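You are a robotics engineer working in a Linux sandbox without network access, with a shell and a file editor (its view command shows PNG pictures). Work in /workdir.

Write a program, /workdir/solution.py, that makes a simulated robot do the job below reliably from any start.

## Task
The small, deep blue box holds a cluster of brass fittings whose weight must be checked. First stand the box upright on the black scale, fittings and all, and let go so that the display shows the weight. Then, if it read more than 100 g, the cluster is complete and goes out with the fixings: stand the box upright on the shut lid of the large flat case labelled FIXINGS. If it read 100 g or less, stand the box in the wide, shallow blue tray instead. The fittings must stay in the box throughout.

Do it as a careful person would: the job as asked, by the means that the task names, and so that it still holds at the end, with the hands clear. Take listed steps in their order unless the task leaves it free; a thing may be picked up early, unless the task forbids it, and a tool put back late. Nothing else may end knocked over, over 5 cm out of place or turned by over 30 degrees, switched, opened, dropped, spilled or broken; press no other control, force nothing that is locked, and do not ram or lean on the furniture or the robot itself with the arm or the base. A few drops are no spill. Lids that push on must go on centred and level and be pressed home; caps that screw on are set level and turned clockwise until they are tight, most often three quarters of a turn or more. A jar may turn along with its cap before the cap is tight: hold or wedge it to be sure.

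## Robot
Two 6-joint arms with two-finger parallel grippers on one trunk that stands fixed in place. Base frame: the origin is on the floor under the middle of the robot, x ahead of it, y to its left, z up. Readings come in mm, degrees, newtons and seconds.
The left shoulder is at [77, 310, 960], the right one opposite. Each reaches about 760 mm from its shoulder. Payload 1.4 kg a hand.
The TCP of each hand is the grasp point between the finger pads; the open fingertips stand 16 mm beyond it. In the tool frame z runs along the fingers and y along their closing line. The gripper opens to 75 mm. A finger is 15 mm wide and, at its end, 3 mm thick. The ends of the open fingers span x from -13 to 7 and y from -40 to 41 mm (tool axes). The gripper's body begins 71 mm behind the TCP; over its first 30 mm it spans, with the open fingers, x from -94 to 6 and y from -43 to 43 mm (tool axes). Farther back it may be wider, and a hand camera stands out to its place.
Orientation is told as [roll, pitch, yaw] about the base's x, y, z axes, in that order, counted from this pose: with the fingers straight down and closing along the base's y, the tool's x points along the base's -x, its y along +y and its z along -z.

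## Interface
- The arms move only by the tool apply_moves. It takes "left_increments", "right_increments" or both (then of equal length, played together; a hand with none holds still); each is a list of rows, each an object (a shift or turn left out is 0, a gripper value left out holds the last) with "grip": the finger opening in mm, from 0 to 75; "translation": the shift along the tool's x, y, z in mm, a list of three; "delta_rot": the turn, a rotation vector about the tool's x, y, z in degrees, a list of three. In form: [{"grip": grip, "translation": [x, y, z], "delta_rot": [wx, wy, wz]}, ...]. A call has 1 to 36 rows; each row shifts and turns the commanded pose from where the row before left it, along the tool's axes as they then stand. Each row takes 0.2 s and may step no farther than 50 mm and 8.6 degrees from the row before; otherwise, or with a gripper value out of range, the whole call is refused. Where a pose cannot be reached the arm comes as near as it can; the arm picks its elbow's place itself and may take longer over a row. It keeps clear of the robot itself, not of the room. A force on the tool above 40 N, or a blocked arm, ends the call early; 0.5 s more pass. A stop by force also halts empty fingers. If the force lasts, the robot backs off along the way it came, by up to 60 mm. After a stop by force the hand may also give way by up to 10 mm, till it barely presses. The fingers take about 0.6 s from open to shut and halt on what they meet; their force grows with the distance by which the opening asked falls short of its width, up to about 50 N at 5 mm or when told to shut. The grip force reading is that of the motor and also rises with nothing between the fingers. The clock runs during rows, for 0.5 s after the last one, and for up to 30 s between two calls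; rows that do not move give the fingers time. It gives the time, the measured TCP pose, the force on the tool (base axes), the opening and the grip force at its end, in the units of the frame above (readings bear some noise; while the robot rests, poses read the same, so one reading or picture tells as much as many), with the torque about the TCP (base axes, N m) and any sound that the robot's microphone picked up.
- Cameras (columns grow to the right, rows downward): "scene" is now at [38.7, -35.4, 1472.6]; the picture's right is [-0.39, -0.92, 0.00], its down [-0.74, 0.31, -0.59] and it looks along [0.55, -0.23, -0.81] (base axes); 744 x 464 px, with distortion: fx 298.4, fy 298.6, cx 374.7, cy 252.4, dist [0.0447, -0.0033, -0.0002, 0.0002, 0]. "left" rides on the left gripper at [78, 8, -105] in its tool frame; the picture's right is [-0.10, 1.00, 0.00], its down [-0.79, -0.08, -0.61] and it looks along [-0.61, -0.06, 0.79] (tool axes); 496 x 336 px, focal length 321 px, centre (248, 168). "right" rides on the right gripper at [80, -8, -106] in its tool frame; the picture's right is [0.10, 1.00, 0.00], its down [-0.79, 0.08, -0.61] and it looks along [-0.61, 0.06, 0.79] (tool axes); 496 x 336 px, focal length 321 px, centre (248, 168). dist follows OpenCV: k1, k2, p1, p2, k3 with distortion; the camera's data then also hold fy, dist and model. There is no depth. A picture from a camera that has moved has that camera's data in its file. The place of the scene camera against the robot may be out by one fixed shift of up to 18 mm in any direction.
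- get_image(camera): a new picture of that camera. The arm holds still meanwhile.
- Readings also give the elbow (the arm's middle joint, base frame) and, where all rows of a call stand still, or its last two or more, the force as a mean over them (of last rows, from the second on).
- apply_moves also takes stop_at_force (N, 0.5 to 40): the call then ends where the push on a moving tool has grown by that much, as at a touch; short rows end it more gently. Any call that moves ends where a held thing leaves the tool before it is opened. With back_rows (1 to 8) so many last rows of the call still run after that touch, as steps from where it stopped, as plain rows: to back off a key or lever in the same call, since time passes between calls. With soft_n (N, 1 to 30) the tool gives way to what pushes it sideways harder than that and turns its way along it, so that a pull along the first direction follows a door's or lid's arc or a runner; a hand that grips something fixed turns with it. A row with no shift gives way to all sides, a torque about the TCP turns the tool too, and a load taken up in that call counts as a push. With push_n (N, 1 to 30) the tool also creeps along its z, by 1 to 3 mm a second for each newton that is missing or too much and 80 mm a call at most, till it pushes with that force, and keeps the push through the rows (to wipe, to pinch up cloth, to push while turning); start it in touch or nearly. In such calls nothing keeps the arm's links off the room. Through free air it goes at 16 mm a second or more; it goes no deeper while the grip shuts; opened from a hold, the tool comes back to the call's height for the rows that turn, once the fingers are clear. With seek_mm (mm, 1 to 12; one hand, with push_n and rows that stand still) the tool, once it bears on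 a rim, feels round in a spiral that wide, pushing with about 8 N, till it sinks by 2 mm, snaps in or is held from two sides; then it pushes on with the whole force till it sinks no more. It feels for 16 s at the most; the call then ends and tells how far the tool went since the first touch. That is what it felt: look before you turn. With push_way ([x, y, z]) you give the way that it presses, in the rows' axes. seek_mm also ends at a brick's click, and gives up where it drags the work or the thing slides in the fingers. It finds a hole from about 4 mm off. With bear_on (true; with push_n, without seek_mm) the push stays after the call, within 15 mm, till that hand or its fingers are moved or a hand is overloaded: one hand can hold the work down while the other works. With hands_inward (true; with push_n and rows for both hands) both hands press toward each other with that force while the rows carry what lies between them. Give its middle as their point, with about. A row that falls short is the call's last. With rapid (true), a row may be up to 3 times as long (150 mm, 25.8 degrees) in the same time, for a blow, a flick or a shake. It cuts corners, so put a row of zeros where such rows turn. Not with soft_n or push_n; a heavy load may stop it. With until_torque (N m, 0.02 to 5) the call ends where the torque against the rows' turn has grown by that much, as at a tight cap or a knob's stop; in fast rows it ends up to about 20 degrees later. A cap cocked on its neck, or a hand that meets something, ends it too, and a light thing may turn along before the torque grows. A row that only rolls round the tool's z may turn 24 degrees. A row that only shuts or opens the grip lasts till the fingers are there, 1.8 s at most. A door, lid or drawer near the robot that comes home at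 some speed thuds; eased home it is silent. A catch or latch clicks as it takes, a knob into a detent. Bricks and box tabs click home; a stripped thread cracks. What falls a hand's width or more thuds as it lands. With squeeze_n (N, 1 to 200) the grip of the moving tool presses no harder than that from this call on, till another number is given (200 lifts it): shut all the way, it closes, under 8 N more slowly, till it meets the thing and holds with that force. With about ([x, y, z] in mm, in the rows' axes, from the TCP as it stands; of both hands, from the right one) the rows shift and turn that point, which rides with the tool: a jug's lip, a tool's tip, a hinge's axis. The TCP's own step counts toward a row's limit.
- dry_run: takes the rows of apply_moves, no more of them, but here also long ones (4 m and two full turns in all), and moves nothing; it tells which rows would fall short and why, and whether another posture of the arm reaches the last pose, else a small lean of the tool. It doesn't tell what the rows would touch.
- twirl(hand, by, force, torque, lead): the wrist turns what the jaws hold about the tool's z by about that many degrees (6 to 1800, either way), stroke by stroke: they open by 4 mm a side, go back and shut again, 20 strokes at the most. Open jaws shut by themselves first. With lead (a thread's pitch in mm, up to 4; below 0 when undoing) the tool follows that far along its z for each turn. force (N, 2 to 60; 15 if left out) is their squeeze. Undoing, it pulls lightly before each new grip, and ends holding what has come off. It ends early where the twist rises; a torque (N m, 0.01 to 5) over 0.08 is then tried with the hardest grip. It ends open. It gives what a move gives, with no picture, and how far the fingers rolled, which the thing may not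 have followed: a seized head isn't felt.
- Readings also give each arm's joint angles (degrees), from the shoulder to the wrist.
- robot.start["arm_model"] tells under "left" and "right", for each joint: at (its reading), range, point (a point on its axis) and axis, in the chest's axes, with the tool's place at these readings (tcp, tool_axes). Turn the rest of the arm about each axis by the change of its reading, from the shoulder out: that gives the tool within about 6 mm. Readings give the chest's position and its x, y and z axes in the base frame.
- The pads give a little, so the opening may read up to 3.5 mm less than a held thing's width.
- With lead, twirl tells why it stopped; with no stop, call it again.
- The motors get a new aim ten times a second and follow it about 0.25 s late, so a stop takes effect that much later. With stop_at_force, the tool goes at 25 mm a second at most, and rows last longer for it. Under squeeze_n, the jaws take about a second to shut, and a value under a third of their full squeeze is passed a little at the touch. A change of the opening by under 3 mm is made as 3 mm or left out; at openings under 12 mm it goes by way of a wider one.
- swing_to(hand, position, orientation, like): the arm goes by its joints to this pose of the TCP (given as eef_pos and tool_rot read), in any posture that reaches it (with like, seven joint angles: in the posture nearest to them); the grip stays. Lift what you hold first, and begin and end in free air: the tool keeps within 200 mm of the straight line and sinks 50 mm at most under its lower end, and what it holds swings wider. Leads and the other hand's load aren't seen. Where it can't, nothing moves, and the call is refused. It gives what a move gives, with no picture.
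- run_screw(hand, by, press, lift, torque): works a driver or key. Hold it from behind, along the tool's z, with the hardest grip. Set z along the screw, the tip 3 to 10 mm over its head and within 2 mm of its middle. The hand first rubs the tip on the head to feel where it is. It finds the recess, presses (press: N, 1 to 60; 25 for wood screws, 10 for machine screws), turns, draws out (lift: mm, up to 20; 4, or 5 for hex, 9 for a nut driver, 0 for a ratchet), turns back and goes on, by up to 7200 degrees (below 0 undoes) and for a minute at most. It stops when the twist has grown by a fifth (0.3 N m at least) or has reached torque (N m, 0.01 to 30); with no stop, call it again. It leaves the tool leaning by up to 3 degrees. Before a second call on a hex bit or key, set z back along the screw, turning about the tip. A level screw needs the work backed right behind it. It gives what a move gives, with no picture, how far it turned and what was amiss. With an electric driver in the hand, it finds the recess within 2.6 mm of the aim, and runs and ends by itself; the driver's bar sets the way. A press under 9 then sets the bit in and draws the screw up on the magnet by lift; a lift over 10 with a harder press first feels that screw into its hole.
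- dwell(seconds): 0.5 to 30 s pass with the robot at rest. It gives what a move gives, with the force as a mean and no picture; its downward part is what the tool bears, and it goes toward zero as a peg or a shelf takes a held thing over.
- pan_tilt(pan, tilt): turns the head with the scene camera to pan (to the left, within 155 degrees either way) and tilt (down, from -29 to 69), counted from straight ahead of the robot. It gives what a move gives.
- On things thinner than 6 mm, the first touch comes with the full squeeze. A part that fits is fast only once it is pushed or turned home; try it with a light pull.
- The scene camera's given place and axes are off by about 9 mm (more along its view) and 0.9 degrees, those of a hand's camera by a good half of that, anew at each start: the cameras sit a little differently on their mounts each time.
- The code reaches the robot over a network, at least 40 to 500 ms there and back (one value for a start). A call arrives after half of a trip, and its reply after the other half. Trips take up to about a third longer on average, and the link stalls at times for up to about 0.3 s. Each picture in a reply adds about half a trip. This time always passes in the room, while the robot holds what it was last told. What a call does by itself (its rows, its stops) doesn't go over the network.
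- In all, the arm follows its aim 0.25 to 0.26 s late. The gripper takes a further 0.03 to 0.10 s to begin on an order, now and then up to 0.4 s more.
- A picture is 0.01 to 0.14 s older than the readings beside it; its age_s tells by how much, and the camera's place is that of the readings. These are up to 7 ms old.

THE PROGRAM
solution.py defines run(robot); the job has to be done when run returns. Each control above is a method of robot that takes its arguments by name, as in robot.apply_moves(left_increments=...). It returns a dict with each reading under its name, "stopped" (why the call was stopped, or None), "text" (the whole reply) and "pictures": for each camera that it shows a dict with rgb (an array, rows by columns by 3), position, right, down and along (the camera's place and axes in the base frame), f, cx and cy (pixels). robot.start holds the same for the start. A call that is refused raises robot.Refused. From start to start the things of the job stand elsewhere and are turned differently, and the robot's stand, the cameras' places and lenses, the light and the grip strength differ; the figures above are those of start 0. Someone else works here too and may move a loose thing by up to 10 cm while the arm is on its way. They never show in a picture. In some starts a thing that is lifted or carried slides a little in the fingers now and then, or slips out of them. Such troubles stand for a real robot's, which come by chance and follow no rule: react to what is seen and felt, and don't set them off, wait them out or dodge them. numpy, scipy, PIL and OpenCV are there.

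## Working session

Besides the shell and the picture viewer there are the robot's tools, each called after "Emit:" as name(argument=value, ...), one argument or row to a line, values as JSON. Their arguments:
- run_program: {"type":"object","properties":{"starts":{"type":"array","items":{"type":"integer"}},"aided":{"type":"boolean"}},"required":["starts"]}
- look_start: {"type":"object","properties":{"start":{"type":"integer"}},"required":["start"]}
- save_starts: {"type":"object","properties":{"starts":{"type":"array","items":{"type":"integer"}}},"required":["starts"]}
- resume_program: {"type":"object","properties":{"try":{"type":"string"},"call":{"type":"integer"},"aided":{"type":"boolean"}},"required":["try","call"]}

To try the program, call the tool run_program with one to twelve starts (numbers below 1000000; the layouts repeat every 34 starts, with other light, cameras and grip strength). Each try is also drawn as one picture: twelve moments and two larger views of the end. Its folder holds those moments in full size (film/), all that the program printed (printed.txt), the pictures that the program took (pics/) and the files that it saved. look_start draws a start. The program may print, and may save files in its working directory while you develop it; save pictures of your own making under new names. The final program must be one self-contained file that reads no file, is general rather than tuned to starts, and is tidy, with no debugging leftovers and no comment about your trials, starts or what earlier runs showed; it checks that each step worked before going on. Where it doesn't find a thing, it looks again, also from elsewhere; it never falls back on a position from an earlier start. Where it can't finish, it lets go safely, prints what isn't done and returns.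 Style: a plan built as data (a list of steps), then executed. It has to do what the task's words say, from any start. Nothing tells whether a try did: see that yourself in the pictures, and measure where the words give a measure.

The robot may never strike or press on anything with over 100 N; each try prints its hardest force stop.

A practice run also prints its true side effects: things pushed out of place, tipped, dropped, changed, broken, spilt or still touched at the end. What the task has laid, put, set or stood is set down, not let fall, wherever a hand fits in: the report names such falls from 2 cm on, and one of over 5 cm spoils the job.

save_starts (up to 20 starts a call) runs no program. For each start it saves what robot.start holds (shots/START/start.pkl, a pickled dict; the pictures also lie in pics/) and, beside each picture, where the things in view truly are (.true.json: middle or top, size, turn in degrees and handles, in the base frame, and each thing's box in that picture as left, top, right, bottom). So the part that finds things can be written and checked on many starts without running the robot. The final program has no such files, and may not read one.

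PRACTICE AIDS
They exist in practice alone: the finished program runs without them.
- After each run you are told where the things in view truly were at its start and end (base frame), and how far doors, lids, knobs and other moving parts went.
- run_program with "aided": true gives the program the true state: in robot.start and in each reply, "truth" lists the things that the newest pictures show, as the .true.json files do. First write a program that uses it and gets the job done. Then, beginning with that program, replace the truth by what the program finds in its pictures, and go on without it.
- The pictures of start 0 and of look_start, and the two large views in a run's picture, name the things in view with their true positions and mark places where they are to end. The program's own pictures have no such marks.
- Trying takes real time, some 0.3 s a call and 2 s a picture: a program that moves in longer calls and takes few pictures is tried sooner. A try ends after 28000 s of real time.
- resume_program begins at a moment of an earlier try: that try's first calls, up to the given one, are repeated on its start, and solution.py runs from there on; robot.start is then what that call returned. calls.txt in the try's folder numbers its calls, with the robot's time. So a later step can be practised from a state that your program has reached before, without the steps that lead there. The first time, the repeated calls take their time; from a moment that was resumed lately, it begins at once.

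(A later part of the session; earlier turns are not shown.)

```bash
cd /workdir && sed -n 800,1200p solution.py
```

```text
        self.robot = robot
        self.hands = [Hand(robot, side) for side in PARKED]
        self.hand = self.hands[-1]
        self.sightings = {}  # thing: (head picture, pose in it) when it was found
        self.places = {}  # thing: its latest pose, as the head camera has it
        self.overview = self.box_seen = self.clutter = None  # the latest clear head picture and what it shows
        self.offset, self.offsets = np.zeros(3), []  # from the head camera's places to the arm's
        self.site = None  # where the box goes next
        self.box = None  # where it last stood, as the arm has it
        self.grasp = None  # the tool in the box's frame
        self.held = None  # the box in the tool's frame, while it is carried
        self.at_box = False  # whether the fingers are down at its sides
        self.grams = None

    # ---- looking with the head

    def head_view(self):
        return View.of(self.robot.get_image(camera="scene")["pictures"]["scene"])

    def place_of(self, thing):
        return self.places[thing].shifted(self.offset)

    def thing_under(self, point, margin=0.0):
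        """The highest thing under a point of the head camera's, if any."""
        under = [thing for thing, pose in self.places.items() if pose and thing.covers(pose, point, margin)]
        return max(under, key=lambda thing: thing.rim, default=None)

    def floor_at(self, point):
        thing = self.thing_under(point)
        return thing.floor if thing else BENCH_Z

    def rim_near(self, point, margin):
        """The height of what stands within the margin of a point of the arm's."""
        thing = self.thing_under(point - self.offset, margin)
        cluttered = np.sum(np.linalg.norm((self.clutter + self.offset - point)[:, :2], axis=1) < margin) > 1
        return max(thing.rim if thing else BENCH_Z, CLUTTER_Z if cluttered else BENCH_Z)

    def follow_thing(self, thing, view):
        return follow(*self.sightings[thing], thing.size, view) if thing in self.sightings else None

    def park(self):
        for hand, _ in product(self.hands, range(2)):
            if not hand.is_near(PARKED[hand.side]):
                hand.swing(PARKED[hand.side] @ Pose(np.zeros(3), hand.lean), speed=220)

    def calibrate(self):
        self.park()
        for hand in self.hands:
            for swing in (20, -20, 0):
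                if hand.calibrate():
                    break
                hand.swing(Pose(hand.pose.at, turn([0, 0, swing]) @ PARKED[hand.side].axes))
            else:
                raise Failed(f"the {hand.side} camera does not show the fingers")

    def survey(self, wanted):
        """With the arms out of the way, find the box and the things, turning the head till they show."""
        self.park()
        for pan, tilt in HEAD_TURNS:
            self.robot.pan_tilt(pan=pan, tilt=tilt)
            view = self.overview = self.head_view()
            self.clutter = find_clutter(view)
            for thing in THINGS:
                self.places[thing] = self.follow_thing(thing, view)
                if self.places[thing] is None:
                    self.places[thing] = thing.find(view)
                    if self.places[thing]:
                        self.sightings[thing] = (view, self.places[thing])
            floors = {BENCH_Z, *(thing.floor for thing in (SCALE, LID) if self.places[thing])}
            boxes = [found for z in floors for found in find_boxes(view, z) if self.floor_at(found[1].at) == z]
            if not boxes and self.places[TRAY]:
                boxes = list(find_box_in_tray(view, self.places[TRAY]))
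            if boxes and self.places[wanted]:
                self.box_seen = max(boxes, key=lambda found: found[0])[1]
                return
        raise Setback(f"the {wanted.name} is nowhere to be seen" if boxes else "no upright box is to be seen")

    def stands_on(self, thing):
        """Whether the latest survey showed the box standing on or in this thing."""
        box = self.box_seen
        return bool(box) and self.thing_under(box.at) is thing and box.at[2] == thing.floor

    def stands_at(self, site):
        return self.stands_on(site.thing) and site.has_room(self.places[site.thing], self.box_seen, slack=9)

    # ---- choosing a move

    def can_lower(self, hand, tool, height):
        """Whether the hand can come down to this pose from that much higher, its camera clear of what is below."""
        camera = hand.underside(tool)
        return (camera[2] > max(self.rim_near(camera, CAMERA_RADIUS) + 6, BENCH_Z + 12)
                and hand.reaches(tool.shifted(UP * height), tool))

    def goal_at(self, site, hand, grasp, slack=0.0):
        """The pose nearest the site's best spot at which this hand can stand the box, and how far short it is."""
        thing, place = site.thing, self.place_of(site.thing)
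        spot = np.r_[place.place([*site.spot, 0])[:2], thing.floor]
        bearing = hand.bearing(spot) + site.skew * np.sign(hand.kinematics.base[1])
        lengthwise = bearing + wrap(place.yaw - bearing, 180)
        rise = thing.rim + CLEARANCE - thing.floor
        for short, yaw in product(range(0, 48, 4), (bearing, lengthwise)):
            goal = Pose.upright(spot - short * heading(yaw), yaw)
            if site.has_room(place, goal, slack) and self.can_lower(hand, goal @ grasp, rise):
                return goal, short
        return None, np.inf

    def best_grasp(self, site, hand):
        """The surest grasp with which this hand gets the box near the site's best spot, and its cost."""
        box, best, least = self.box_facing(hand), None, np.inf
        for cost, tilt, back, height in GRIPS:
            grasp = Pose(np.array([-back, 0.0, height]), tool_axes(0, tilt))
            if cost < least and self.can_lower(hand, box @ grasp, HOVER - height):
                cost += self.goal_at(site, hand, grasp)[1]
                if cost < least:
                    best, least = grasp, cost
        return best, least

    def box_facing(self, hand):
        """The box that the head camera saw, its x pointing away from this hand's arm."""
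        bearing = hand.bearing(self.box_seen.at)
        return Pose.upright(self.box_seen.at + self.offset, bearing + wrap(self.box_seen.yaw - bearing, 180))

    def choose_move(self, hands, goal, *stopovers):
        """Make for the goal or, where that asks too much of these hands, for a stopover on the way there."""
        sites = [goal, *takewhile(lambda site: not self.stands_at(site), stopovers)]
        moves = [(*self.best_grasp(site, hand), site, hand)
                 for site, hand in product(sites, hands) if self.places[site.thing]]
        grasp, _, site, hand = min(moves, key=lambda move: move[1] + STOPOVER_COST * sites.index(move[2]))
        if grasp is None:
            raise Setback(f"the way from the box to the {goal.thing.name} is out of reach")
        self.grasp, self.site, self.hand = grasp, site, hand

    def choose_hand(self, *sites):
        self.choose_move(self.hands, *sites)

    def choose_grasp(self, *sites):
        self.choose_move([self.hand], *sites)

    # ---- picking up

    def see_box(self, guess, height_spread, yaw_spread, lean_spread, radius=0):
        """The standing box in a new hand picture, and the lean of the tool that the picture shows."""
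        hand = self.hand
        own, hidden = hand.picture(), hand.hidden()
        tool, near = hand.pose, guess
        if radius:
            view = replace(own, pose=tool @ own.pose)
            blue = blueness(view.rgb)
            for reach in (radius, 15):
                near = match_blue(view, blue, BOX_SHAPE, BOX_MOUTH, near.at, [guess.yaw], reach, hidden)[1]

        def standing(x):
            return Pose.upright(near.at + x[:3], guess.yaw + x[3])

        def model(x):
            return Pose(tool.at, tool.axes @ turn(x[4:])).inverse() @ standing(x)

        spreads = np.array([20, 20, height_spread, yaw_spread, *[lean_spread] * 3], float)
        x, share = fit_box(own, model, spreads, (20, 10, 4, 3) if radius else (45, 20, 10, 5, 4), hidden)
        if share < 0.6:
            raise Setback("the hand camera does not show the box standing where it was expected")
        return standing(x), hand.lean @ turn(x[4:])

    def sight_box(self):
        """Find the box with the hand camera, which also tells how far the head camera is out."""
        hand, guess = self.hand, self.box_facing(self.hand)
        middle = guess.at + UP * BOX_H / 2
        for tilt, azimuth in product(range(15, 60, 5), (guess.yaw, hand.bearing(middle))):
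            pose = hand.viewpoint(middle, (248, 110), 250, tool_axes(azimuth, tilt))
            if hand.reaches(pose):
                break
        hand.swing(pose)
        box, lean = self.see_box(guess, height_spread=6, yaw_spread=2.5, lean_spread=hand.lean_spread, radius=80)
        offset = (box.at - self.box_seen.at) * [1, 1, 0]
        agrees = any(np.linalg.norm(offset - earlier) < 14 for earlier in self.offsets)
        self.offsets.append(offset)
        if not agrees:
            seen = self.box_seen.shifted(UP * BOX_H / 2)
            if follow(self.overview, seen, (BOX_L + 40, BOX_W + 40), self.head_view()) is not seen:
                raise Setback("the box has been moved")
        self.offset, self.box, hand.lean, hand.lean_spread = offset, box, lean, 1.5

    def see_slide(self, held, slides):
        """The box in tool axes, sunk from this pose as far as a new picture shows, and how well it matches."""
        own = self.hand.picture()
        blue, down = blueness(own.rgb), -UP @ self.hand.pose.axes
        likeness, slide = max((box_likeness(own, blue, held.shifted(slide * down)), slide) for slide in slides)
        return held.shifted(slide * down), likeness

    def grip_box(self):
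        hand = self.hand
        hand.swing(self.box @ self.grasp.shifted([-25, 0, HOVER - self.grasp.at[2]]), speed=140)
        box, lean = self.see_box(self.box, height_spread=12, yaw_spread=1.5, lean_spread=0.8)
        if np.linalg.norm((box.at - self.box.at)[:2]) > 18:
            raise Setback("the box has been moved")
        self.box, hand.lean, self.at_box = box, lean, True
        tool = box @ self.grasp
        hand.settle(Pose(np.r_[tool.at[:2], hand.pose.at[2]], tool.axes), 2.5)
        hand.correct(tool, speed=80)
        hand.settle(tool, 4)
        between, likeness = self.see_slide(hand.pose.inverse() @ self.box, range(-4, 9, 2))
        if likeness < 0.5 or np.any(np.abs(between.place(self.grasp.at)) > (14, 8, 14)):
            raise Setback("the box is not between the fingers")
        hand.grip(0)
        if not hand.holds_box():
            raise Setback("the fingers did not close on the box's sides")
        self.held = between.shifted(-between.place(self.grasp.at) * [0, 1, 0])

    # ---- carrying and setting down

    def check_hold(self):
        self.held, _ = self.see_slide(self.held, range(0, 60, 2))
        if not self.hand.holds_box():
            raise Setback("the box has slipped out of the fingers")

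    def bring_to(self, box, moves=2):
        """Move the carried box to this pose and see how it is held; a further move makes up for a slide."""
        for _ in range(moves):
            tool = box @ self.held.inverse()
            if np.linalg.norm(tool.at - self.hand.pose.at) > 14:
                self.hand.go(tool, speed=170)
                self.hand.settle(tool, 9)
                self.check_hold()

    def way_over(self, goal):
        """Poses of the box: lifted, high enough for all that is on its way, and over the goal."""
        here = self.hand.pose @ self.held
        way = [Pose.upright(here.at, here.yaw).towards(goal, part) for part in np.linspace(0, 1, 16)]
        cameras = [self.hand.underside(box @ self.held.inverse()) for box in way]
        rims = [max(self.rim_near(box.at, 0.8 * BOX_L), self.rim_near(camera, 2 * CAMERA_RADIUS) - 15)
                for box, camera in zip(way, cameras)]
        high = max(rims) + CLEARANCE
        stops = ((0, max(rims[0] + CLEARANCE, here.at[2])), (max(np.argmax(rims) - 1, 0), high), (-1, high))
        return [Pose(np.r_[way[i].at[:2], z], way[i].axes) for i, z in stops]

    def carry(self):
        """Bring the box over the site, following that if it has been moved meanwhile."""
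        site, thing = self.site, self.site.thing
        for attempt in range(3):
            goal, _ = self.goal_at(site, self.hand, self.grasp, slack=5)
            if goal is None:
                raise Setback(f"the {thing.name} is out of reach")
            lifted, *onward = self.way_over(goal)
            self.bring_to(lifted, moves=1)
            if attempt == 0 and self.held.inverse().at[2] > BOX_H - LEAST_DEPTH:
                raise Setback("the box has slid too far in the fingers")
            for box in onward:
                self.bring_to(box)
            before = self.places[thing]
            self.places[thing] = self.follow_thing(thing, self.head_view()) or before
            if np.linalg.norm(self.places[thing].at - before.at) < 8:
                self.hand.settle(onward[-1] @ self.held.inverse(), 6)
                if site.has_room(self.place_of(thing), self.hand.pose @ self.held, slack=8):
                    return
        raise Setback(f"the box does not come to lie over the {thing.name}")

    def set_down(self):
        """Lower the box till the hand sinks no further and rests above its aim, let go and draw back."""
        hand, box = self.hand, self.hand.pose @ self.held
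        floor = self.floor_at(box.at - self.offset)
        hand.shift(UP * min(hand.pose.at[2] - box.at[2] + floor + 24 - hand.aim.at[2], 0), speed=70)
        heights = [hand.pose.at[2]]
        while len(heights) < 4 or heights[-4] - heights[-1] > 3.5 or heights[-1] < hand.aim.at[2] + 5:
            if (hand.pose @ self.held).at[2] < floor - 30:
                raise Setback("nothing bears the box where it was to stand")
            hand.shift(-4 * UP)
            heights.append(hand.pose.at[2])
        box = hand.pose @ self.held
        hand.shift(UP * max(hand.pose.at[2] - hand.aim.at[2] - 2, 0))
        self.box, self.held = Pose.upright(np.r_[box.at[:2], floor], box.yaw), None
        hand.grip(OPEN)
        self.draw_back()

    def draw_back(self):
        self.hand.shift(75 * UP - 35 * self.hand.pose.axes[:, 2], speed=110)
        self.at_box = False

    def let_go(self):
        """Leave the hand empty and clear; a box still in it is put back where it stood."""
        hand = self.hand
        if self.held and hand.holds_box():
            if np.linalg.norm(((hand.pose @ self.held).at - self.box.at)[:2]) > 20:
                for box in self.way_over(self.box):
                    self.bring_to(box)
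            self.set_down()
        elif self.at_box:
            self.held = None
            if hand.reading("grip_width") > 2:
                hand.grip(OPEN)
            self.draw_back()
            hand.grip(OPEN)

    # ---- weighing

    def display_viewpoints(self):
        """Poses well apart from which the hand camera sees the display past the box, the sharpest first."""
        hand, scale = self.hand, self.place_of(SCALE)
        frame = Pose(scale.place([*DISPLAY[:2], 0]), scale.axes)
        outline = frame.place(ring(DISPLAY[2] + 6, DISPLAY[3] + 6, 3, 0))
        free = cv2.distanceTransform(np.pad(1 - hand.hidden()[1:-1, 1:-1], 1), cv2.DIST_L2, 3)
        ranked = []
        for tilt, roll, pixel, distance in product(range(0, 60, 8), range(-105, 106, 15),
                                                   ((248, 75), (120, 75), (376, 75), (248, 170)), range(170, 350, 25)):
            axes = tool_axes(hand.bearing(frame.at), tilt) @ turn([0, 0, roll])
            pose = hand.viewpoint(frame.at, pixel, distance, axes)
            if min(pose.place(GRIPPER)[:, 2].min(), hand.underside(pose)[2]) > SCALE_Z + BOX_H + 35:
                view = replace(hand.lens, pose=pose @ hand.lens.pose)
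                pixels = view.project(outline)
                sharpness = np.linalg.svd(view.project(frame.place(np.eye(3)[:2])) - pixel, compute_uv=False)[1]
                in_frame = map_coordinates(free, pixels.T[::-1], order=0).min()
                past_box = outside_hull(view.project(self.box.place(BOX_SHAPE)), pixels).min()
                ranked.append((min(sharpness, 1.4) - 0.02 * max(25 - in_frame, 0) - 0.03 * max(12 - past_box, 0), pose))
        taken = []
        for merit, pose in sorted(ranked, key=lambda entry: -entry[0]):
            eye = pose.place(hand.lens.pose.at)
            if merit > 0 and all(np.linalg.norm(eye - other) > 35 for other in taken) and hand.reaches(pose):
                taken.append(eye)
                yield pose

    def read_display(self):
        """Read the weight, from one place after another till two readings agree."""
        readings = []
        for pose in islice(self.display_viewpoints(), 6):
            self.hand.swing(pose)
            own = self.hand.picture()
            ink = display_ink(replace(own, pose=self.hand.pose @ own.pose), self.place_of(SCALE))
            grams = None if ink is None else read_grams(ink)
            if grams and grams in readings:
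                self.grams = grams
                print(f"The scale reads {grams} g.")
                return
            readings.append(grams)
        raise Setback("the display shows no steady weight")


# ---------------------------------------------------------------- the plan

@dataclass(frozen=True)
class Stage:
    """Steps that are gone through, anew after a setback, till their aim is seen to be met.

    A step is a method of Job and its arguments.
    """
    aim: str
    steps: list
    met: Callable = lambda job: True
    applies: Callable = lambda job: True


def move_box(goal, *stopovers):
    return [(Job.let_go,), (Job.survey, goal.thing), (Job.choose_hand, goal, *stopovers), (Job.sight_box,),
            (Job.choose_grasp, goal, *stopovers), (Job.grip_box,), (Job.carry,), (Job.set_down,)]


def is_light(job):
    return job.grams is not None and job.grams <= LIMIT_G


TO_LABEL = move_box(ON_LABEL, ON_LID_CORNER, ON_SCALE) + [(Job.survey, LID)]
PLAN = [
    Stage("get ready", [(Job.calibrate,)]),
    Stage("weigh the box on the scale", move_box(ON_SCALE) + [(Job.read_display,), (Job.survey, SCALE)],
          met=lambda job: job.stands_at(ON_SCALE)),
    Stage("stand the box on the FIXINGS case", TO_LABEL,
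          met=lambda job: job.stands_on(LID), applies=lambda job: not is_light(job)),
    Stage("move it in from the case's edge", TO_LABEL,
          met=lambda job: job.stands_at(ON_LABEL), applies=lambda job: not (is_light(job) or job.stands_at(ON_LABEL))),
    Stage("stand the box in the tray", move_box(IN_TRAY) + [(Job.survey, TRAY)],
          met=lambda job: job.stands_on(TRAY), applies=is_light),
]
ATTEMPTS = 15


def carry_out(job, stage):
    for _ in range(ATTEMPTS):
        try:
            for action, *arguments in stage.steps:
                action(job, *arguments)
            if stage.met(job):
                return
        except Setback as setback:
            print(f"Setback: {setback}.")
    raise Failed("it went amiss at every attempt")


def run(robot):
    job = Job(robot)
    for number, stage in enumerate(PLAN):
        try:
            if stage.applies(job):
                carry_out(job, stage)
        except (Failed, robot.Refused) as reason:
            for action in (Job.let_go, Job.let_go, Job.park):
                with suppress(Setback, robot.Refused):
                    action(job)
            print(f"Stopped: {reason}. Not done:", "; ".join(s.aim for s in PLAN[number:] if s.applies(job)))
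            return
    print("Done.")
```

Emit:
run_program(
  starts=[200,201,202,203,204,205,206,207,208,209,210,211],
)

```text
start 200: the program ran to its end; ended at 128 s after 96 calls; force stops 0; side effects: none; picture: runs/026_start200/film.png
truly, at the start (base frame, mm): junction box middle [480.0, 99.0, 770.0], turned 135.0 degrees; mixing scale middle [675.0, 169.0, 744.0], turned 56.0 degrees; organizer lid middle [539.0, -297.0, 799.0], turned to -0.0 degrees (shut 0.0, open 110.0); abrasive disc middle [272.0, -138.0, 766.0], turned 135.0 degrees; organizer latch middle [368.0, -227.0, 794.0], turned to -0.0 degrees (shut 0.0, open 70.0); abrasive disc carton middle [255.0, -163.0, 750.0], turned -135.0 degrees; masking tape roll middle [364.0, -46.0, 759.0], turned 135.0 degrees; brass elbow middle [460.0, 117.0, 746.0], turned 135.0 degrees; brass tee middle [492.0, 86.0, 746.0], turned 135.0 degrees; corner bracket middle [463.0, -265.0, 759.0], turned 149.0 degrees; wire nut middle [407.0, -322.0, 751.0], turned -177.0 degrees; corner bracket middle [506.0, -223.0, 759.0], turned 164.0 degrees; driver bit middle [562.0, -166.0, 742.0], turned 135.0 degrees; screw organizer middle [539.0, -298.0, 766.0], turned -135.0 degrees; driver bit middle [604.0, -123.0, 742.0], turned 135.0 degrees; wire nut middle [520.0, -435.0, 751.0], turned 140.0 degrees
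truly, at the end (base frame, mm): junction box middle [503.0, -273.0, 845.0], turned 128.0 degrees; mixing scale middle [675.0, 169.0, 744.0], turned 56.0 degrees; organizer lid middle [539.0, -297.0, 799.0], turned to -0.0 degrees (shut 0.0, open 110.0); wire nut middle [477.0, -477.0, 751.0], turned -179.0 degrees; wire nut middle [407.0, -322.0, 751.0], turned -177.0 degrees; wire nut middle [520.0, -435.0, 751.0], turned 140.0 degrees; organizer latch middle [368.0, -227.0, 794.0], turned to -0.0 degrees (shut 0.0, open 70.0)
truly, parts that move: organizer lid turns from 0 (shut) to 110 (open) degrees: -0 at the start, -0 to -0 on the way, -0 at the end; organizer latch turns from 0 (shut) to 70 (open) degrees: -0 at the start, -0 to -0 on the way, -0 at the end; mixing scale tare button slides from 0 (shut) to 2 (open) mm: -0 at the start, -0 to -0 on the way, -0 at the end
The scale reads 130 g.
Done.

start 201: the program ran to its end; ended at 241 s after 189 calls; force stops 0; side effects: none; picture: runs/026_start201/film.png
truly, at the start (base frame, mm): junction box middle [516.0, 64.0, 770.0], turned 135.0 degrees; mixing scale middle [640.0, 159.0, 744.0], turned 28.0 degrees; organizer lid middle [575.0, -332.0, 799.0], turned to -0.0 degrees (shut 0.0, open 110.0); abrasive disc middle [308.0, -173.0, 766.0], turned 135.0 degrees; abrasive disc carton middle [290.0, -198.0, 750.0], turned -135.0 degrees; organizer latch middle [403.0, -262.0, 794.0], turned to -0.0 degrees (shut 0.0, open 70.0); masking tape roll middle [400.0, -81.0, 759.0], turned 135.0 degrees; brass elbow middle [495.0, 81.0, 746.0], turned 135.0 degrees; brass tee middle [527.0, 51.0, 746.0], turned 135.0 degrees; wire nut middle [442.0, -357.0, 751.0], turned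 -177.0 degrees; corner bracket middle [499.0, -301.0, 759.0], turned 149.0 degrees; corner bracket middle [541.0, -258.0, 759.0], turned 164.0 degrees; driver bit middle [597.0, -201.0, 742.0], turned 135.0 degrees; screw organizer middle [574.0, -334.0, 766.0], turned -135.0 degrees; driver bit middle [640.0, -159.0, 742.0], turned 135.0 degrees
truly, at the end (base frame, mm): junction box middle [555.0, -314.0, 845.0], turned 178.0 degrees; mixing scale middle [640.0, 159.0, 744.0], turned 28.0 degrees; organizer lid middle [575.0, -332.0, 799.0], turned to -0.0 degrees (shut 0.0, open 110.0); wire nut middle [442.0, -357.0, 751.0], turned -177.0 degrees; organizer latch middle [404.0, -262.0, 794.0], turned to -0.0 degrees (shut 0.0, open 70.0); wire nut middle [555.0, -470.0, 751.0], turned 140.0 degrees; abrasive disc carton middle [290.0, -198.0, 750.0], turned -135.0 degrees
truly, parts that move: organizer lid turns from 0 (shut) to 110 (open) degrees: -0 at the start, -0 to -0 on the way, -0 at the end; organizer latch turns from 0 (shut) to 70 (open) degrees: -0 at the start, -0 to -0 on the way, -0 at the end; mixing scale tare button slides from 0 (shut) to 2 (open) mm: -0 at the start, -0 to -0 on the way, -0 at the end
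Setback: the left arm was stopped: stopped in row 5 (left hand): the held thing left the tool; the commanded pose is now the measured one.
The scale reads 130 g.
Setback: the box has slid too far in the fingers.
Done.

start 202: the program ran to its end; ended at 210 s after 138 calls; force stops 0; side effects: none; picture: runs/026_start202/film.png
truly, at the start (base frame, mm): junction box middle [516.0, 135.0, 770.0], turned 135.0 degrees; mixing scale middle [668.0, 218.0, 744.0], turned -125.0 degrees; organizer lid middle [575.0, -261.0, 799.0], turned to -0.0 degrees (shut 0.0, open 110.0); abrasive disc middle [308.0, -103.0, 766.0], turned 135.0 degrees; organizer latch middle [403.0, -191.0, 794.0], turned to -0.0 degrees (shut 0.0, open 70.0); abrasive disc carton middle [290.0, -127.0, 750.0], turned -135.0 degrees; masking tape roll middle [400.0, -11.0, 759.0], turned 135.0 degrees; brass elbow middle [495.0, 152.0, 746.0], turned 135.0 degrees; brass tee middle [527.0, 121.0, 746.0], turned 135.0 degrees; wire nut middle [442.0, -286.0, 751.0], turned -177.0 degrees; mixing scale tare button middle [566.0, 222.0, 754.0], slid to -0.0 (shut 0.0, open 2.0); corner bracket middle [499.0, -230.0, 759.0], turned 149.0 degrees; corner bracket middle [541.0, -187.0, 759.0], turned 164.0 degrees; driver bit middle [597.0, -130.0, 742.0], turned 135.0 degrees; screw organizer middle [574.0, -263.0, 766.0], turned -135.0 degrees; driver bit middle [640.0, -88.0, 742.0], turned 135.0 degrees
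truly, at the end (base frame, mm): junction box middle [558.0, -236.0, 845.0], turned -173.0 degrees; mixing scale middle [668.0, 218.0, 744.0], turned -125.0 degrees; organizer lid middle [575.0, -261.0, 799.0], turned to -0.0 degrees (shut 0.0, open 110.0); wire nut middle [442.0, -286.0, 751.0], turned -177.0 degrees
truly, parts that move: organizer lid turns from 0 (shut) to 110 (open) degrees: -0 at the start, -0 to -0 on the way, -0 at the end; organizer latch turns from 0 (shut) to 70 (open) degrees: -0 at the start, -0 to -0 on the way, -0 at the end; mixing scale tare button slides from 0 (shut) to 2 (open) mm: -0 at the start, -0 to -0 on the way, -0 at the end
The scale reads 130 g.
Done.

start 203: the program ran to its end; ended at 179 s after 132 calls; force stops 0; side effects: none; picture: runs/026_start203/film.png
truly, at the start (base frame, mm): junction box middle [516.0, 135.0, 770.0], turned 135.0 degrees; mixing scale middle [705.0, 196.0, 744.0], turned -42.0 degrees; organizer lid middle [575.0, -261.0, 799.0], turned to -0.0 degrees (shut 0.0, open 110.0); abrasive disc middle [308.0, -103.0, 766.0], turned 135.0 degrees; organizer latch middle [403.0, -191.0, 794.0], turned to -0.0 degrees (shut 0.0, open 70.0); abrasive disc carton middle [290.0, -127.0, 750.0], turned -135.0 degrees; masking tape roll middle [400.0, -11.0, 759.0], turned 135.0 degrees; wire nut middle [442.0, -286.0, 751.0], turned -177.0 degrees; corner bracket middle [499.0, -230.0, 759.0], turned 149.0 degrees; corner bracket middle [541.0, -187.0, 759.0], turned 164.0 degrees; driver bit middle [597.0, -130.0, 742.0], turned 135.0 degrees; screw organizer middle [574.0, -263.0, 766.0], turned -135.0 degrees; brass tee middle [527.0, 121.0, 746.0], turned 135.0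 degrees; brass elbow middle [495.0, 152.0, 746.0], turned 135.0 degrees; driver bit middle [640.0, -88.0, 742.0], turned 135.0 degrees; wire nut middle [555.0, -400.0, 751.0], turned 140.0 degrees
truly, at the end (base frame, mm): junction box middle [573.0, -232.0, 845.0], turned -175.0 degrees; mixing scale middle [705.0, 196.0, 744.0], turned -42.0 degrees; organizer lid middle [575.0, -261.0, 799.0], turned to -0.0 degrees (shut 0.0, open 110.0); wire nut middle [442.0, -286.0, 751.0], turned -177.0 degrees; wire nut middle [555.0, -400.0, 751.0], turned 140.0 degrees
truly, parts that move: organizer lid turns from 0 (shut) to 110 (open) degrees: -0 at the start, -0 to -0 on the way, -0 at the end; organizer latch turns from 0 (shut) to 70 (open) degrees: -0 at the start, -0 to -0 on the way, -0 at the end; mixing scale tare button slides from 0 (shut) to 2 (open) mm: -0 at the start, -0 to -0 on the way, -0 at the end
The scale reads 130 g.
Done.

start 204: the program ran to its end; ended at 199 s after 147 calls; force stops 0; side effects: none; picture: runs/026_start204/film.png
truly, at the start (base frame, mm): junction box middle [480.0, 99.0, 770.0], turned 135.0 degrees; mixing scale middle [669.0, 151.0, 744.0], turned 120.0 degrees; organizer lid middle [539.0, -297.0, 799.0], turned to -0.0 degrees (shut 0.0, open 110.0); organizer latch middle [368.0, -227.0, 794.0], turned to -0.0 degrees (shut 0.0, open 70.0); abrasive disc middle [272.0, -138.0, 766.0], turned 135.0 degrees; abrasive disc carton middle [255.0, -163.0, 750.0], turned -135.0 degrees; masking tape roll middle [364.0, -46.0, 759.0], turned 135.0 degrees; wire nut middle [407.0, -322.0, 751.0], turned -177.0 degrees; corner bracket middle [463.0, -265.0, 759.0], turned 149.0 degrees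; corner bracket middle [506.0, -223.0, 759.0], turned 164.0 degrees; driver bit middle [562.0, -166.0, 742.0], turned 135.0 degrees; screw organizer middle [539.0, -298.0, 766.0], turned -135.0 degrees; brass tee middle [492.0, 86.0, 746.0], turned 135.0 degrees; driver bit middle [604.0, -123.0, 742.0], turned 135.0 degrees
truly, at the end (base frame, mm): junction box middle [515.0, -268.0, 845.0], turned 129.0 degrees; mixing scale middle [669.0, 151.0, 744.0], turned 120.0 degrees; organizer lid middle [539.0, -297.0, 799.0], turned to -0.0 degrees (shut 0.0, open 110.0); wire nut middle [407.0, -322.0, 751.0], turned -177.0 degrees; wire nut middle [520.0, -435.0, 751.0], turned 140.0 degrees; organizer latch middle [368.0, -227.0, 794.0], turned to -0.0 degrees (shut 0.0, open 70.0)
truly, parts that move: organizer lid turns from 0 (shut) to 110 (open) degrees: -0 at the start, -0 to -0 on the way, -0 at the end; organizer latch turns from 0 (shut) to 70 (open) degrees: -0 at the start, -0 to -0 on the way, -0 at the end; mixing scale tare button slides from 0 (shut) to 2 (open) mm: -0 at the start, -0 to -0 on the way, -0 at the end
The scale reads 130 g.
Setback: the box has slid too far in the fingers.
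Setback: the left arm was stopped: stopped in row 5 (left hand): the held thing left the tool; the commanded pose is now the measured one.
Done.

start 205: the program ran to its end; ended at 317 s after 184 calls; force stops 0; side effects: none; picture: runs/026_start205/film.png
truly, at the start (base frame, mm): junction box middle [480.0, 170.0, 770.0], turned 135.0 degrees; mixing scale middle [602.0, 291.0, 744.0], turned 70.0 degrees; organizer lid middle [539.0, -226.0, 799.0], turned to -0.0 degrees (shut 0.0, open 110.0); organizer latch middle [368.0, -156.0, 794.0], turned to -0.0 degrees (shut 0.0, open 70.0); abrasive disc middle [272.0, -67.0, 766.0], turned 135.0 degrees; abrasive disc carton middle [255.0, -92.0, 750.0], turned -135.0 degrees; masking tape roll middle [364.0, 25.0, 759.0], turned 135.0 degrees; wire nut middle [407.0, -251.0, 751.0], turned -177.0 degrees; corner bracket middle [463.0, -194.0, 759.0], turned 149.0 degrees; corner bracket middle [506.0, -152.0, 759.0], turned 164.0 degrees; brass elbow middle [460.0, 187.0, 746.0], turned 135.0 degrees; driver bit middle [562.0, -95.0, 742.0], turned 135.0 degrees; screw organizer middle [539.0, -228.0, 766.0], turned -135.0 degrees; brass tee middle [492.0, 157.0, 746.0], turned 135.0 degrees; driver bit middle [604.0, -53.0, 742.0], turned 135.0 degrees; wire nut middle [520.0, -364.0, 751.0], turned 140.0 degrees
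truly, at the end (base frame, mm): junction box middle [513.0, -211.0, 845.0], turned 132.0 degrees; mixing scale middle [602.0, 291.0, 744.0], turned 70.0 degrees; organizer lid middle [539.0, -226.0, 799.0], turned to -0.0 degrees (shut 0.0, open 110.0); wire nut middle [477.0, -407.0, 751.0], turned -179.0 degrees
truly, parts that move: organizer lid turns from 0 (shut) to 110 (open) degrees: -0 at the start, -0 to -0 on the way, -0 at the end; organizer latch turns from 0 (shut) to 70 (open) degrees: -0 at the start, -0 to -0 on the way, -0 at the end; mixing scale tare button slides from 0 (shut) to 2 (open) mm: -0 at the start, -0 to -0 on the way, -0 at the end
Setback: the left arm was stopped: stopped in row 4 (left hand): the held thing left the tool; the commanded pose is now the measured one.
Setback: the left arm was stopped: stopped in row 1 (left hand): the held thing left the tool; the commanded pose is now the measured one.
Setback: the left arm was stopped: stopped in row 4 (left hand): the held thing left the tool; the commanded pose is now the measured one.
Setback: the box has slid too far in the fingers.
The scale reads 130 g.
Setback: the left arm was stopped: stopped in row 1 (left hand): the held thing left the tool; the commanded pose is now the measured one.
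Done.

start 206: the program ran to its end; ended at 340 s after 190 calls; force stops 0; side effects: none; picture: runs/026_start206/film.png
truly, at the start (base frame, mm): junction box middle [480.0, 99.0, 770.0], turned 135.0 degrees; mixing scale middle [702.0, 152.0, 744.0], turned -132.0 degrees; organizer lid middle [539.0, -297.0, 799.0], turned to -0.0 degrees (shut 0.0, open 110.0); organizer latch middle [368.0, -227.0, 794.0], turned to -0.0 degrees (shut 0.0, open 70.0); abrasive disc middle [272.0, -138.0, 766.0], turned 135.0 degrees; abrasive disc carton middle [255.0, -163.0, 750.0], turned -135.0 degrees; masking tape roll middle [364.0, -46.0, 759.0], turned 135.0 degrees; brass elbow middle [460.0, 117.0, 746.0], turned 135.0 degrees; wire nut middle [407.0, -322.0, 751.0], turned -177.0 degrees; brass tee middle [492.0, 86.0, 746.0], turned 135.0 degrees; corner bracket middle [506.0, -223.0, 759.0], turned 164.0 degrees; driver bit middle [562.0, -166.0, 742.0], turned 135.0 degrees; screw organizer middle [539.0, -298.0, 766.0], turned -135.0 degrees; driver bit middle [604.0, -123.0, 742.0], turned 135.0 degrees; mixing scale tare button middle [602.0, 169.0, 754.0], slid to -0.0 (shut 0.0, open 2.0); wire nut middle [520.0, -435.0, 751.0], turned 140.0 degrees
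truly, at the end (base frame, mm): junction box middle [523.0, -271.0, 845.0], turned -177.0 degrees; mixing scale middle [702.0, 152.0, 744.0], turned -132.0 degrees; organizer lid middle [539.0, -297.0, 799.0], turned to -0.0 degrees (shut 0.0, open 110.0); wire nut middle [407.0, -322.0, 751.0], turned -177.0 degrees; wire nut middle [520.0, -435.0, 751.0], turned 140.0 degrees; organizer latch middle [368.0, -227.0, 794.0], turned to -0.0 degrees (shut 0.0, open 70.0)
truly, parts that move: organizer lid turns from 0 (shut) to 110 (open) degrees: -0 at the start, -0 to -0 on the way, -0 at the end; organizer latch turns from 0 (shut) to 70 (open) degrees: -0 at the start, -0 to -0 on the way, -0 at the end; mixing scale tare button slides from 0 (shut) to 2 (open) mm: -0 at the start, -0 to -0 on the way, -0 at the end
Setback: the box has slid too far in the fingers.
The scale reads 130 g.
Setback: the box has slid too far in the fingers.
Done.

start 207: the program ran to its end; ended at 147 s after 90 calls; force stops 0; side effects: none; picture: runs/026_start207/film.png
truly, at the start (base frame, mm): junction box middle [516.0, 135.0, 770.0], turned 135.0 degrees; mixing scale middle [665.0, 224.0, 744.0], turned -149.0 degrees; organizer lid middle [575.0, -261.0, 799.0], turned to -0.0 degrees (shut 0.0, open 110.0); abrasive disc middle [308.0, -103.0, 766.0], turned 135.0 degrees; organizer latch middle [403.0, -191.0, 794.0], turned to -0.0 degrees (shut 0.0, open 70.0); abrasive disc carton middle [290.0, -127.0, 750.0], turned -135.0 degrees; masking tape roll middle [400.0, -11.0, 759.0], turned 135.0 degrees; wire nut middle [442.0, -286.0, 751.0], turned -177.0 degrees; corner bracket middle [499.0, -230.0, 759.0], turned 149.0 degrees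; corner bracket middle [541.0, -187.0, 759.0], turned 164.0 degrees; brass elbow middle [495.0, 152.0, 746.0], turned 135.0 degrees; driver bit middle [597.0, -130.0, 742.0], turned 135.0 degrees; brass tee middle [527.0, 121.0, 746.0], turned 135.0 degrees; screw organizer middle [574.0, -263.0, 766.0], turned -135.0 degrees; driver bit middle [640.0, -88.0, 742.0], turned 135.0 degrees; mixing scale tare button middle [574.0, 269.0, 754.0], slid to -0.0 (shut 0.0, open 2.0)
truly, at the end (base frame, mm): junction box middle [564.0, -228.0, 845.0], turned 133.0 degrees; mixing scale middle [665.0, 224.0, 744.0], turned -148.0 degrees; organizer lid middle [575.0, -261.0, 799.0], turned to -0.0 degrees (shut 0.0, open 110.0); wire nut middle [442.0, -286.0, 751.0], turned -177.0 degrees; mixing scale tare button middle [574.0, 269.0, 754.0], slid to -0.0 (shut 0.0, open 2.0)
truly, parts that move: organizer lid turns from 0 (shut) to 110 (open) degrees: -0 at the start, -0 to -0 on the way, -0 at the end; organizer latch turns from 0 (shut) to 70 (open) degrees: -0 at the start, -0 to -0 on the way, -0 at the end; mixing scale tare button slides from 0 (shut) to 2 (open) mm: -0 at the start, -0 to -0 on the way, -0 at the end
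The scale reads 130 g.
Done.

start 208: the program ran to its end; ended at 172 s after 106 calls; force stops 0; side effects: none; picture: runs/026_start208/film.png
truly, at the start (base frame, mm): junction box middle [551.0, 170.0, 770.0], turned 135.0 degrees; mixing scale middle [703.0, 246.0, 744.0], turned -131.0 degrees; organizer lid middle [610.0, -226.0, 799.0], turned to -0.0 degrees (shut 0.0, open 110.0); abrasive disc middle [343.0, -67.0, 766.0], turned 135.0 degrees; abrasive disc carton middle [325.0, -92.0, 750.0], turned -135.0 degrees; organizer latch middle [439.0, -156.0, 794.0], turned to -0.0 degrees (shut 0.0, open 70.0); masking tape roll middle [435.0, 25.0, 759.0], turned 135.0 degrees; wire nut middle [477.0, -251.0, 751.0], turned -177.0 degrees; corner bracket middle [534.0, -194.0, 759.0], turned 149.0 degrees; corner bracket middle [576.0, -152.0, 759.0], turned 164.0 degrees; screw organizer middle [609.0, -228.0, 766.0], turned -135.0 degrees; driver bit middle [675.0, -53.0, 742.0], turned 135.0 degrees; wire nut middle [590.0, -364.0, 751.0], turned 140.0 degrees; wire nut middle [548.0, -407.0, 751.0], turned -179.0 degrees; corner bracket middle [647.0, -308.0, 759.0], turned 142.0 degrees
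truly, at the end (base frame, mm): junction box middle [592.0, -202.0, 845.0], turned 136.0 degrees; mixing scale middle [703.0, 246.0, 744.0], turned -131.0 degrees; organizer lid middle [610.0, -226.0, 799.0], turned to -0.0 degrees (shut 0.0, open 110.0)
truly, parts that move: organizer lid turns from 0 (shut) to 110 (open) degrees: -0 at the start, -0 to -0 on the way, -0 at the end; organizer latch turns from 0 (shut) to 70 (open) degrees: -0 at the start, -0 to -0 on the way, -0 at the end; mixing scale tare button slides from 0 (shut) to 2 (open) mm: -0 at the start, -0 to -0 on the way, -0 at the end
Setback: the left arm was stopped: stopped in row 1 (left hand): the held thing left the tool; the commanded pose is now the measured one.
The scale reads 130 g.
Done.

start 209: the program ran to its end; ended at 298 s after 205 calls; force stops 0; side effects: none; picture: runs/026_start209/film.png
truly, at the start (base frame, mm): junction box middle [551.0, 99.0, 770.0], turned 135.0 degrees; mixing scale middle [676.0, 197.0, 744.0], turned 38.0 degrees; organizer lid middle [610.0, -297.0, 799.0], turned to -0.0 degrees (shut 0.0, open 110.0); abrasive disc middle [343.0, -138.0, 766.0], turned 135.0 degrees; abrasive disc carton middle [325.0, -163.0, 750.0], turned -135.0 degrees; organizer latch middle [439.0, -227.0, 794.0], turned to -0.0 degrees (shut 0.0, open 70.0); masking tape roll middle [435.0, -46.0, 759.0], turned 135.0 degrees; wire nut middle [477.0, -322.0, 751.0], turned -177.0 degrees; corner bracket middle [576.0, -223.0, 759.0], turned 164.0 degrees; brass tee middle [562.0, 86.0, 746.0], turned 135.0 degrees; brass elbow middle [530.0, 117.0, 746.0], turned 135.0 degrees; screw organizer middle [609.0, -298.0, 766.0], turned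 -135.0 degrees
truly, at the end (base frame, mm): junction box middle [601.0, -272.0, 845.0], turned -178.0 degrees; mixing scale middle [676.0, 197.0, 744.0], turned 38.0 degrees; organizer lid middle [610.0, -297.0, 799.0], turned to -0.0 degrees (shut 0.0, open 110.0); wire nut middle [477.0, -322.0, 751.0], turned -177.0 degrees
truly, parts that move: organizer lid turns from 0 (shut) to 110 (open) degrees: -0 at the start, -0 to -0 on the way, -0 at the end; organizer latch turns from 0 (shut) to 70 (open) degrees: -0 at the start, -0 to -0 on the way, -0 at the end; mixing scale tare button slides from 0 (shut) to 2 (open) mm: -0 at the start, -0 to -0 on the way, -0 at the end
Setback: the left arm was stopped: stopped in row 1 (left hand): the held thing left the tool; the commanded pose is now the measured one.
The scale reads 130 g.
Setback: the box has slid too far in the fingers.
Setback: the box has slid too far in the fingers.
Done.

start 210: the program ran to its end; ended at 408 s after 271 calls; force stops 0; side effects: none; picture: runs/026_start210/film.png
truly, at the start (base frame, mm): junction box middle [516.0, 135.0, 770.0], turned 135.0 degrees; mixing scale middle [682.0, 233.0, 744.0], turned 43.0 degrees; organizer lid middle [575.0, -261.0, 799.0], turned to -0.0 degrees (shut 0.0, open 110.0); abrasive disc middle [308.0, -103.0, 766.0], turned 135.0 degrees; abrasive disc carton middle [290.0, -127.0, 750.0], turned -135.0 degrees; organizer latch middle [403.0, -191.0, 794.0], turned to -0.0 degrees (shut 0.0, open 70.0); masking tape roll middle [400.0, -11.0, 759.0], turned 135.0 degrees; brass tee middle [527.0, 121.0, 746.0], turned 135.0 degrees; wire nut middle [442.0, -286.0, 751.0], turned -177.0 degrees; corner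 bracket middle [541.0, -187.0, 759.0], turned 164.0 degrees; screw organizer middle [574.0, -263.0, 766.0], turned -135.0 degrees
truly, at the end (base frame, mm): junction box middle [561.0, -238.0, 845.0], turned -174.0 degrees; mixing scale middle [682.0, 233.0, 744.0], turned 43.0 degrees; organizer lid middle [575.0, -261.0, 799.0], turned to -0.0 degrees (shut 0.0, open 110.0); wire nut middle [442.0, -286.0, 751.0], turned -177.0 degrees
truly, parts that move: organizer lid turns from 0 (shut) to 110 (open) degrees: -0 at the start, -0 to -0 on the way, -0 at the end; organizer latch turns from 0 (shut) to 70 (open) degrees: -0 at the start, -0 to -0 on the way, -0 at the end; mixing scale tare button slides from 0 (shut) to 2 (open) mm: -0 at the start, -0 to -0 on the way, -0 at the end
Setback: the box has slid too far in the fingers.
Setback: the left arm was stopped: stopped in row 1 (left hand): the held thing left the tool; the commanded pose is now the measured one.
Setback: the left arm was stopped: stopped in row 6 (left hand): the held thing left the tool; the commanded pose is now the measured one.
Setback: the box has slipped out of the fingers.
Setback: the left arm was stopped: stopped in row 1 (left hand): the held thing left the tool; the commanded pose is now the measured one.
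Setback: the box has slid too far in the fingers.
Setback: the left arm was stopped: stopped in row 5 (left hand): the held thing left the tool; the commanded pose is now the measured one.
The scale reads 130 g.
Done.

start 211: the program ran to its end; ended at 137 s after 88 calls; force stops 0; side effects: none; picture: runs/026_start211/film.png
truly, at the start (base frame, mm): junction box middle [516.0, 135.0, 770.0], turned 135.0 degrees; mixing scale middle [684.0, 202.0, 744.0], turned 36.0 degrees; organizer lid middle [575.0, -261.0, 799.0], turned to -0.0 degrees (shut 0.0, open 110.0); abrasive disc middle [308.0, -103.0, 766.0], turned 135.0 degrees; organizer latch middle [403.0, -191.0, 794.0], turned to -0.0 degrees (shut 0.0, open 70.0); abrasive disc carton middle [290.0, -127.0, 750.0], turned -135.0 degrees; masking tape roll middle [400.0, -11.0, 759.0], turned 135.0 degrees; wire nut middle [442.0, -286.0, 751.0], turned -177.0 degrees; corner bracket middle [541.0, -187.0, 759.0], turned 164.0 degrees; screw organizer middle [574.0, -263.0, 766.0], turned -135.0 degrees; brass tee middle [527.0, 121.0, 746.0], turned 135.0 degrees; driver bit middle [640.0, -88.0, 742.0], turned 135.0 degrees; brass elbow middle [495.0, 152.0, 746.0], turned 135.0 degrees; wire nut middle [555.0, -400.0, 751.0], turned 140.0 degrees; corner bracket middle [612.0, -343.0, 759.0], turned 142.0 degrees
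truly, at the end (base frame, mm): junction box middle [561.0, -221.0, 845.0], turned 132.0 degrees; mixing scale middle [684.0, 202.0, 744.0], turned 36.0 degrees; organizer lid middle [575.0, -261.0, 799.0], turned to -0.0 degrees (shut 0.0, open 110.0); wire nut middle [442.0, -286.0, 751.0], turned -177.0 degrees
truly, parts that move: organizer lid turns from 0 (shut) to 110 (open) degrees: -0 at the start, -0 to -0 on the way, -0 at the end; organizer latch turns from 0 (shut) to 70 (open) degrees: -0 at the start, -0 to -0 on the way, -0 at the end; mixing scale tare button slides from 0 (shut) to 2 (open) mm: -0 at the start, -0 to -0 on the way, -0 at the end
The scale reads 130 g.
Done.
```

View /workdir/runs/026_start210/film.png

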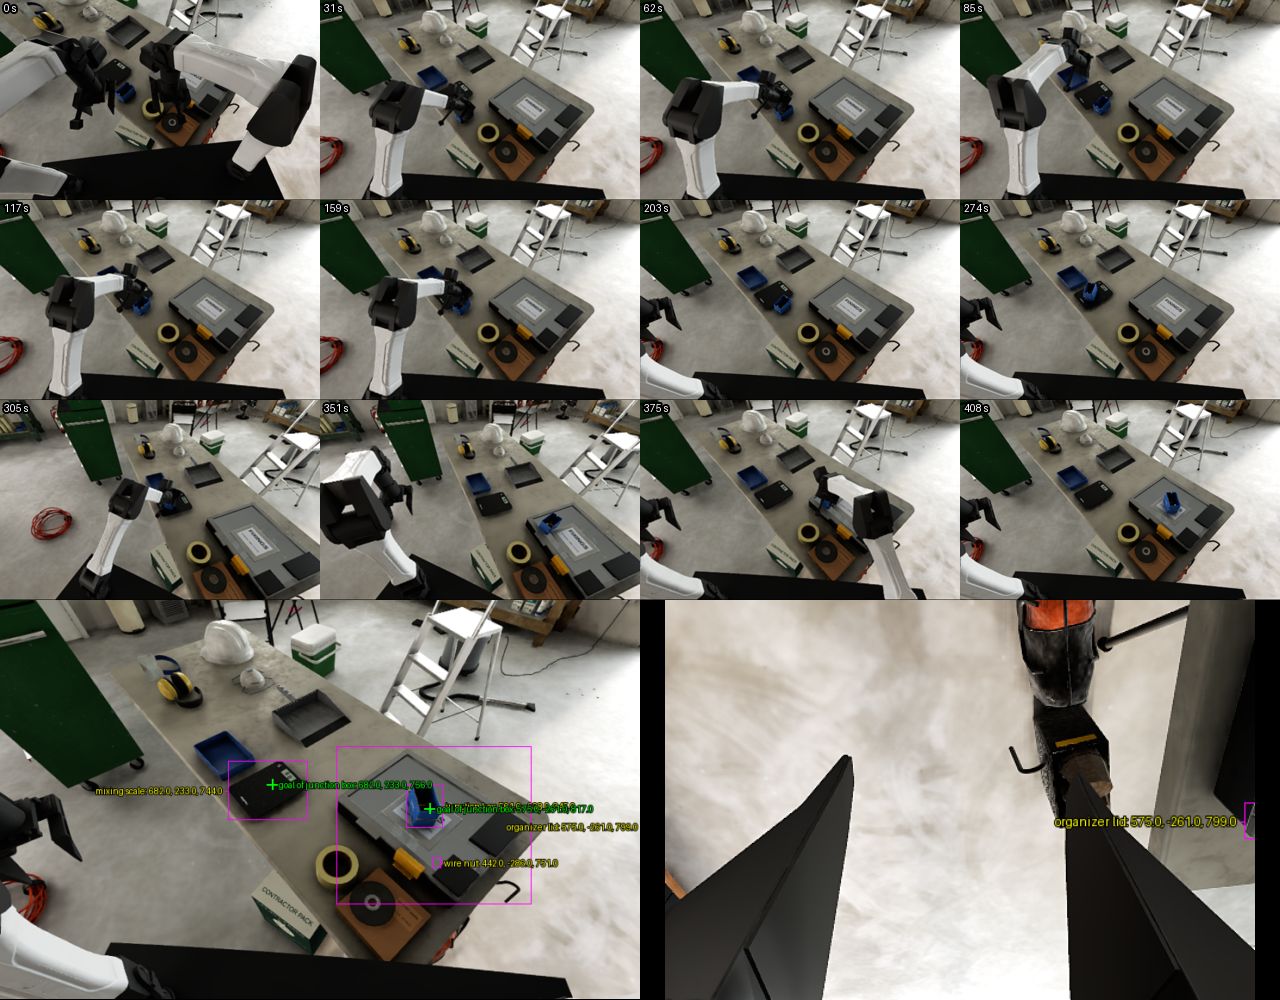

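```bash
cd /workdir && ls runs/026_start210 runs/026_start210/film; ls runs/026_start210/pics | wc -l; head -40 runs/026_start210/calls.txt; cat t49.py
```

```text
runs/026_start210:
calls.txt
film
film.png
pics
printed.txt
solution.py

runs/026_start210/film:
00_0s.png
01_31s.png
02_62s.png
03_85s.png
04_117s.png
05_159s.png
06_203s.png
07_274s.png
08_305s.png
09_351s.png
10_375s.png
11_408s.png
128
1 4.7 s apply_moves
2 8.0 s apply_moves
3 9.2 s dwell
4 9.5 s get_image
5 10.9 s dwell
6 11.1 s get_image
7 12.7 s pan_tilt
8 12.9 s get_image
9 18.7 s apply_moves
10 19.9 s dwell
11 20.2 s get_image
12 20.6 s get_image
13 22.6 s apply_moves
14 23.9 s dwell
15 24.2 s get_image
16 25.7 s apply_moves
17 26.6 s apply_moves
18 29.0 s apply_moves
19 29.9 s apply_moves
20 31.2 s dwell
21 31.5 s get_image
22 33.5 s apply_moves
23 35.6 s apply_moves
24 36.6 s apply_moves
25 37.8 s dwell
26 38.0 s get_image
27 39.4 s apply_moves
28 40.3 s apply_moves
29 41.0 s apply_moves
30 43.3 s apply_moves
31 44.9 s apply_moves
32 49.4 s apply_moves
33 50.7 s pan_tilt
34 51.0 s get_image
35 56.9 s apply_moves
36 58.1 s dwell
37 58.4 s get_image
38 60.4 s apply_moves
39 61.6 s dwell
40 61.9 s get_image
import re,glob,numpy as np,sys
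rows=[]
for f in sorted(glob.glob(f'runs/{sys.argv[1]}/dbg.txt')):
    for l in open(f):
        if ' landed ' in l and 'pressing' in l:
            v=[np.array([float(x) for x in g.split()]) for g in re.findall(r'\[(.*?)\]',l)]
            if len(v)<4: continue
            at,d,p=v[0],v[2],v[3][2]
            P=p-np.r_[np.cumsum((4+d)[::-1])[::-1],0]
            mv=[P[i+1] for i in range(len(d)) if d[i]<-2.5]
            rows.append((p,f[5:-8],l.split()[0],at.round(),d,max(mv) if mv else None))
rows.sort(key=lambda r:r[0]); print(len(rows))
for r in rows[:16]: print(*r)
print('final pressing pct',np.percentile([r[0] for r in rows],[5,25,50,75,95,100]))
print('free-air max pressing pct',np.percentile([r[5] for r in rows if r[5] is not None],[5,50,75,90,95,100]).round(1))
print('short stalls'); [print(*r) for r in rows if len(r[4])<=4]
```

```bash
cd /workdir && ls runs/026_start210/pics | tr '\n' ' '; echo; grep -n "pan_tilt" runs/026_start210/calls.txt | tr '\n' ';'; cat runs/026_start210/pics/$(ls runs/026_start210/pics | grep scene.json | tail -1)
```

```text
000_left.json 000_left.png 000_right.json 000_right.png 000_scene.json 000_scene.png 005_right.json 005_right.png 007_left.json 007_left.png 009_scene.json 009_scene.png 013_left.json 013_left.png 014_scene.json 014_scene.png 017_left.json 017_left.png 025_left.json 025_left.png 031_left.json 031_left.png 041_scene.json 041_scene.png 045_left.json 045_left.png 048_left.json 048_left.png 055_left.json 055_left.png 060_left.json 060_left.png 064_left.json 064_left.png 068_left.json 068_left.png 076_scene.json 076_scene.png 080_left.json 080_left.png 083_left.json 083_left.png 091_left.json 091_left.png 095_left.json 095_left.png 103_scene.json 103_scene.png 107_left.json 107_left.png 110_left.json 110_left.png 117_left.json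 117_left.png 122_left.json 122_left.png 138_scene.json 138_scene.png 141_left.json 141_left.png 145_left.json 145_left.png 151_left.json 151_left.png 160_scene.json 160_scene.png 163_left.json 163_left.png 167_left.json 167_left.png 172_left.json 172_left.png 178_left.json 178_left.png 181_left.json 181_left.png 182_scene.json 182_scene.png 201_left.json 201_left.png 206_left.json 206_left.png 209_scene.json 209_scene.png 211_scene.json 211_scene.png 213_scene.json 213_scene.png 215_scene.json 215_scene.png 217_scene.json 217_scene.png 219_scene.json 219_scene.png 222_left.json 222_left.png 225_left.json 225_left.png 232_left.json 232_left.png 239_left.json 239_left.png 243_left.json 243_left.png 247_left.json 247_left.png 248_scene.json 248_scene.png 267_scene.json 267_scene.png 269_scene.json 269_scene.png 272_right.json 272_right.png 275_right.json 275_right.png 283_right.json 283_right.png 287_right.json 287_right.png 290_right.json 290_right.png 293_right.json 293_right.png 294_scene.json 294_scene.png 306_scene.json 306_scene.png 
7:7 12.7 s pan_tilt;33:33 50.7 s pan_tilt;61:61 92.2 s pan_tilt;83:83 126.8 s pan_tilt;113:113 169.8 s pan_tilt;132:132 203.2 s pan_tilt;177:177 273.6 s pan_tilt;179:179 276.3 s pan_tilt;181:181 279.3 s pan_tilt;183:183 282.1 s pan_tilt;185:185 284.8 s pan_tilt;187:187 287.8 s pan_tilt;232:232 352.3 s pan_tilt;234:234 354.8 s pan_tilt;270:270 407.9 s pan_tilt;{"position": [44.8, 8.1, 1471.9], "right": [0.0886, -0.9961, 0.0], "down": [-0.8062, -0.0717, -0.5872], "along": [0.5849, 0.052, -0.8094], "f": 333.6, "cx": 374.7, "cy": 252.4, "fy": 333.8, "dist": [0.0447, -0.0033, -0.0002, 0.0002, 0], "model": "radial", "age_s": 0.089}
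```

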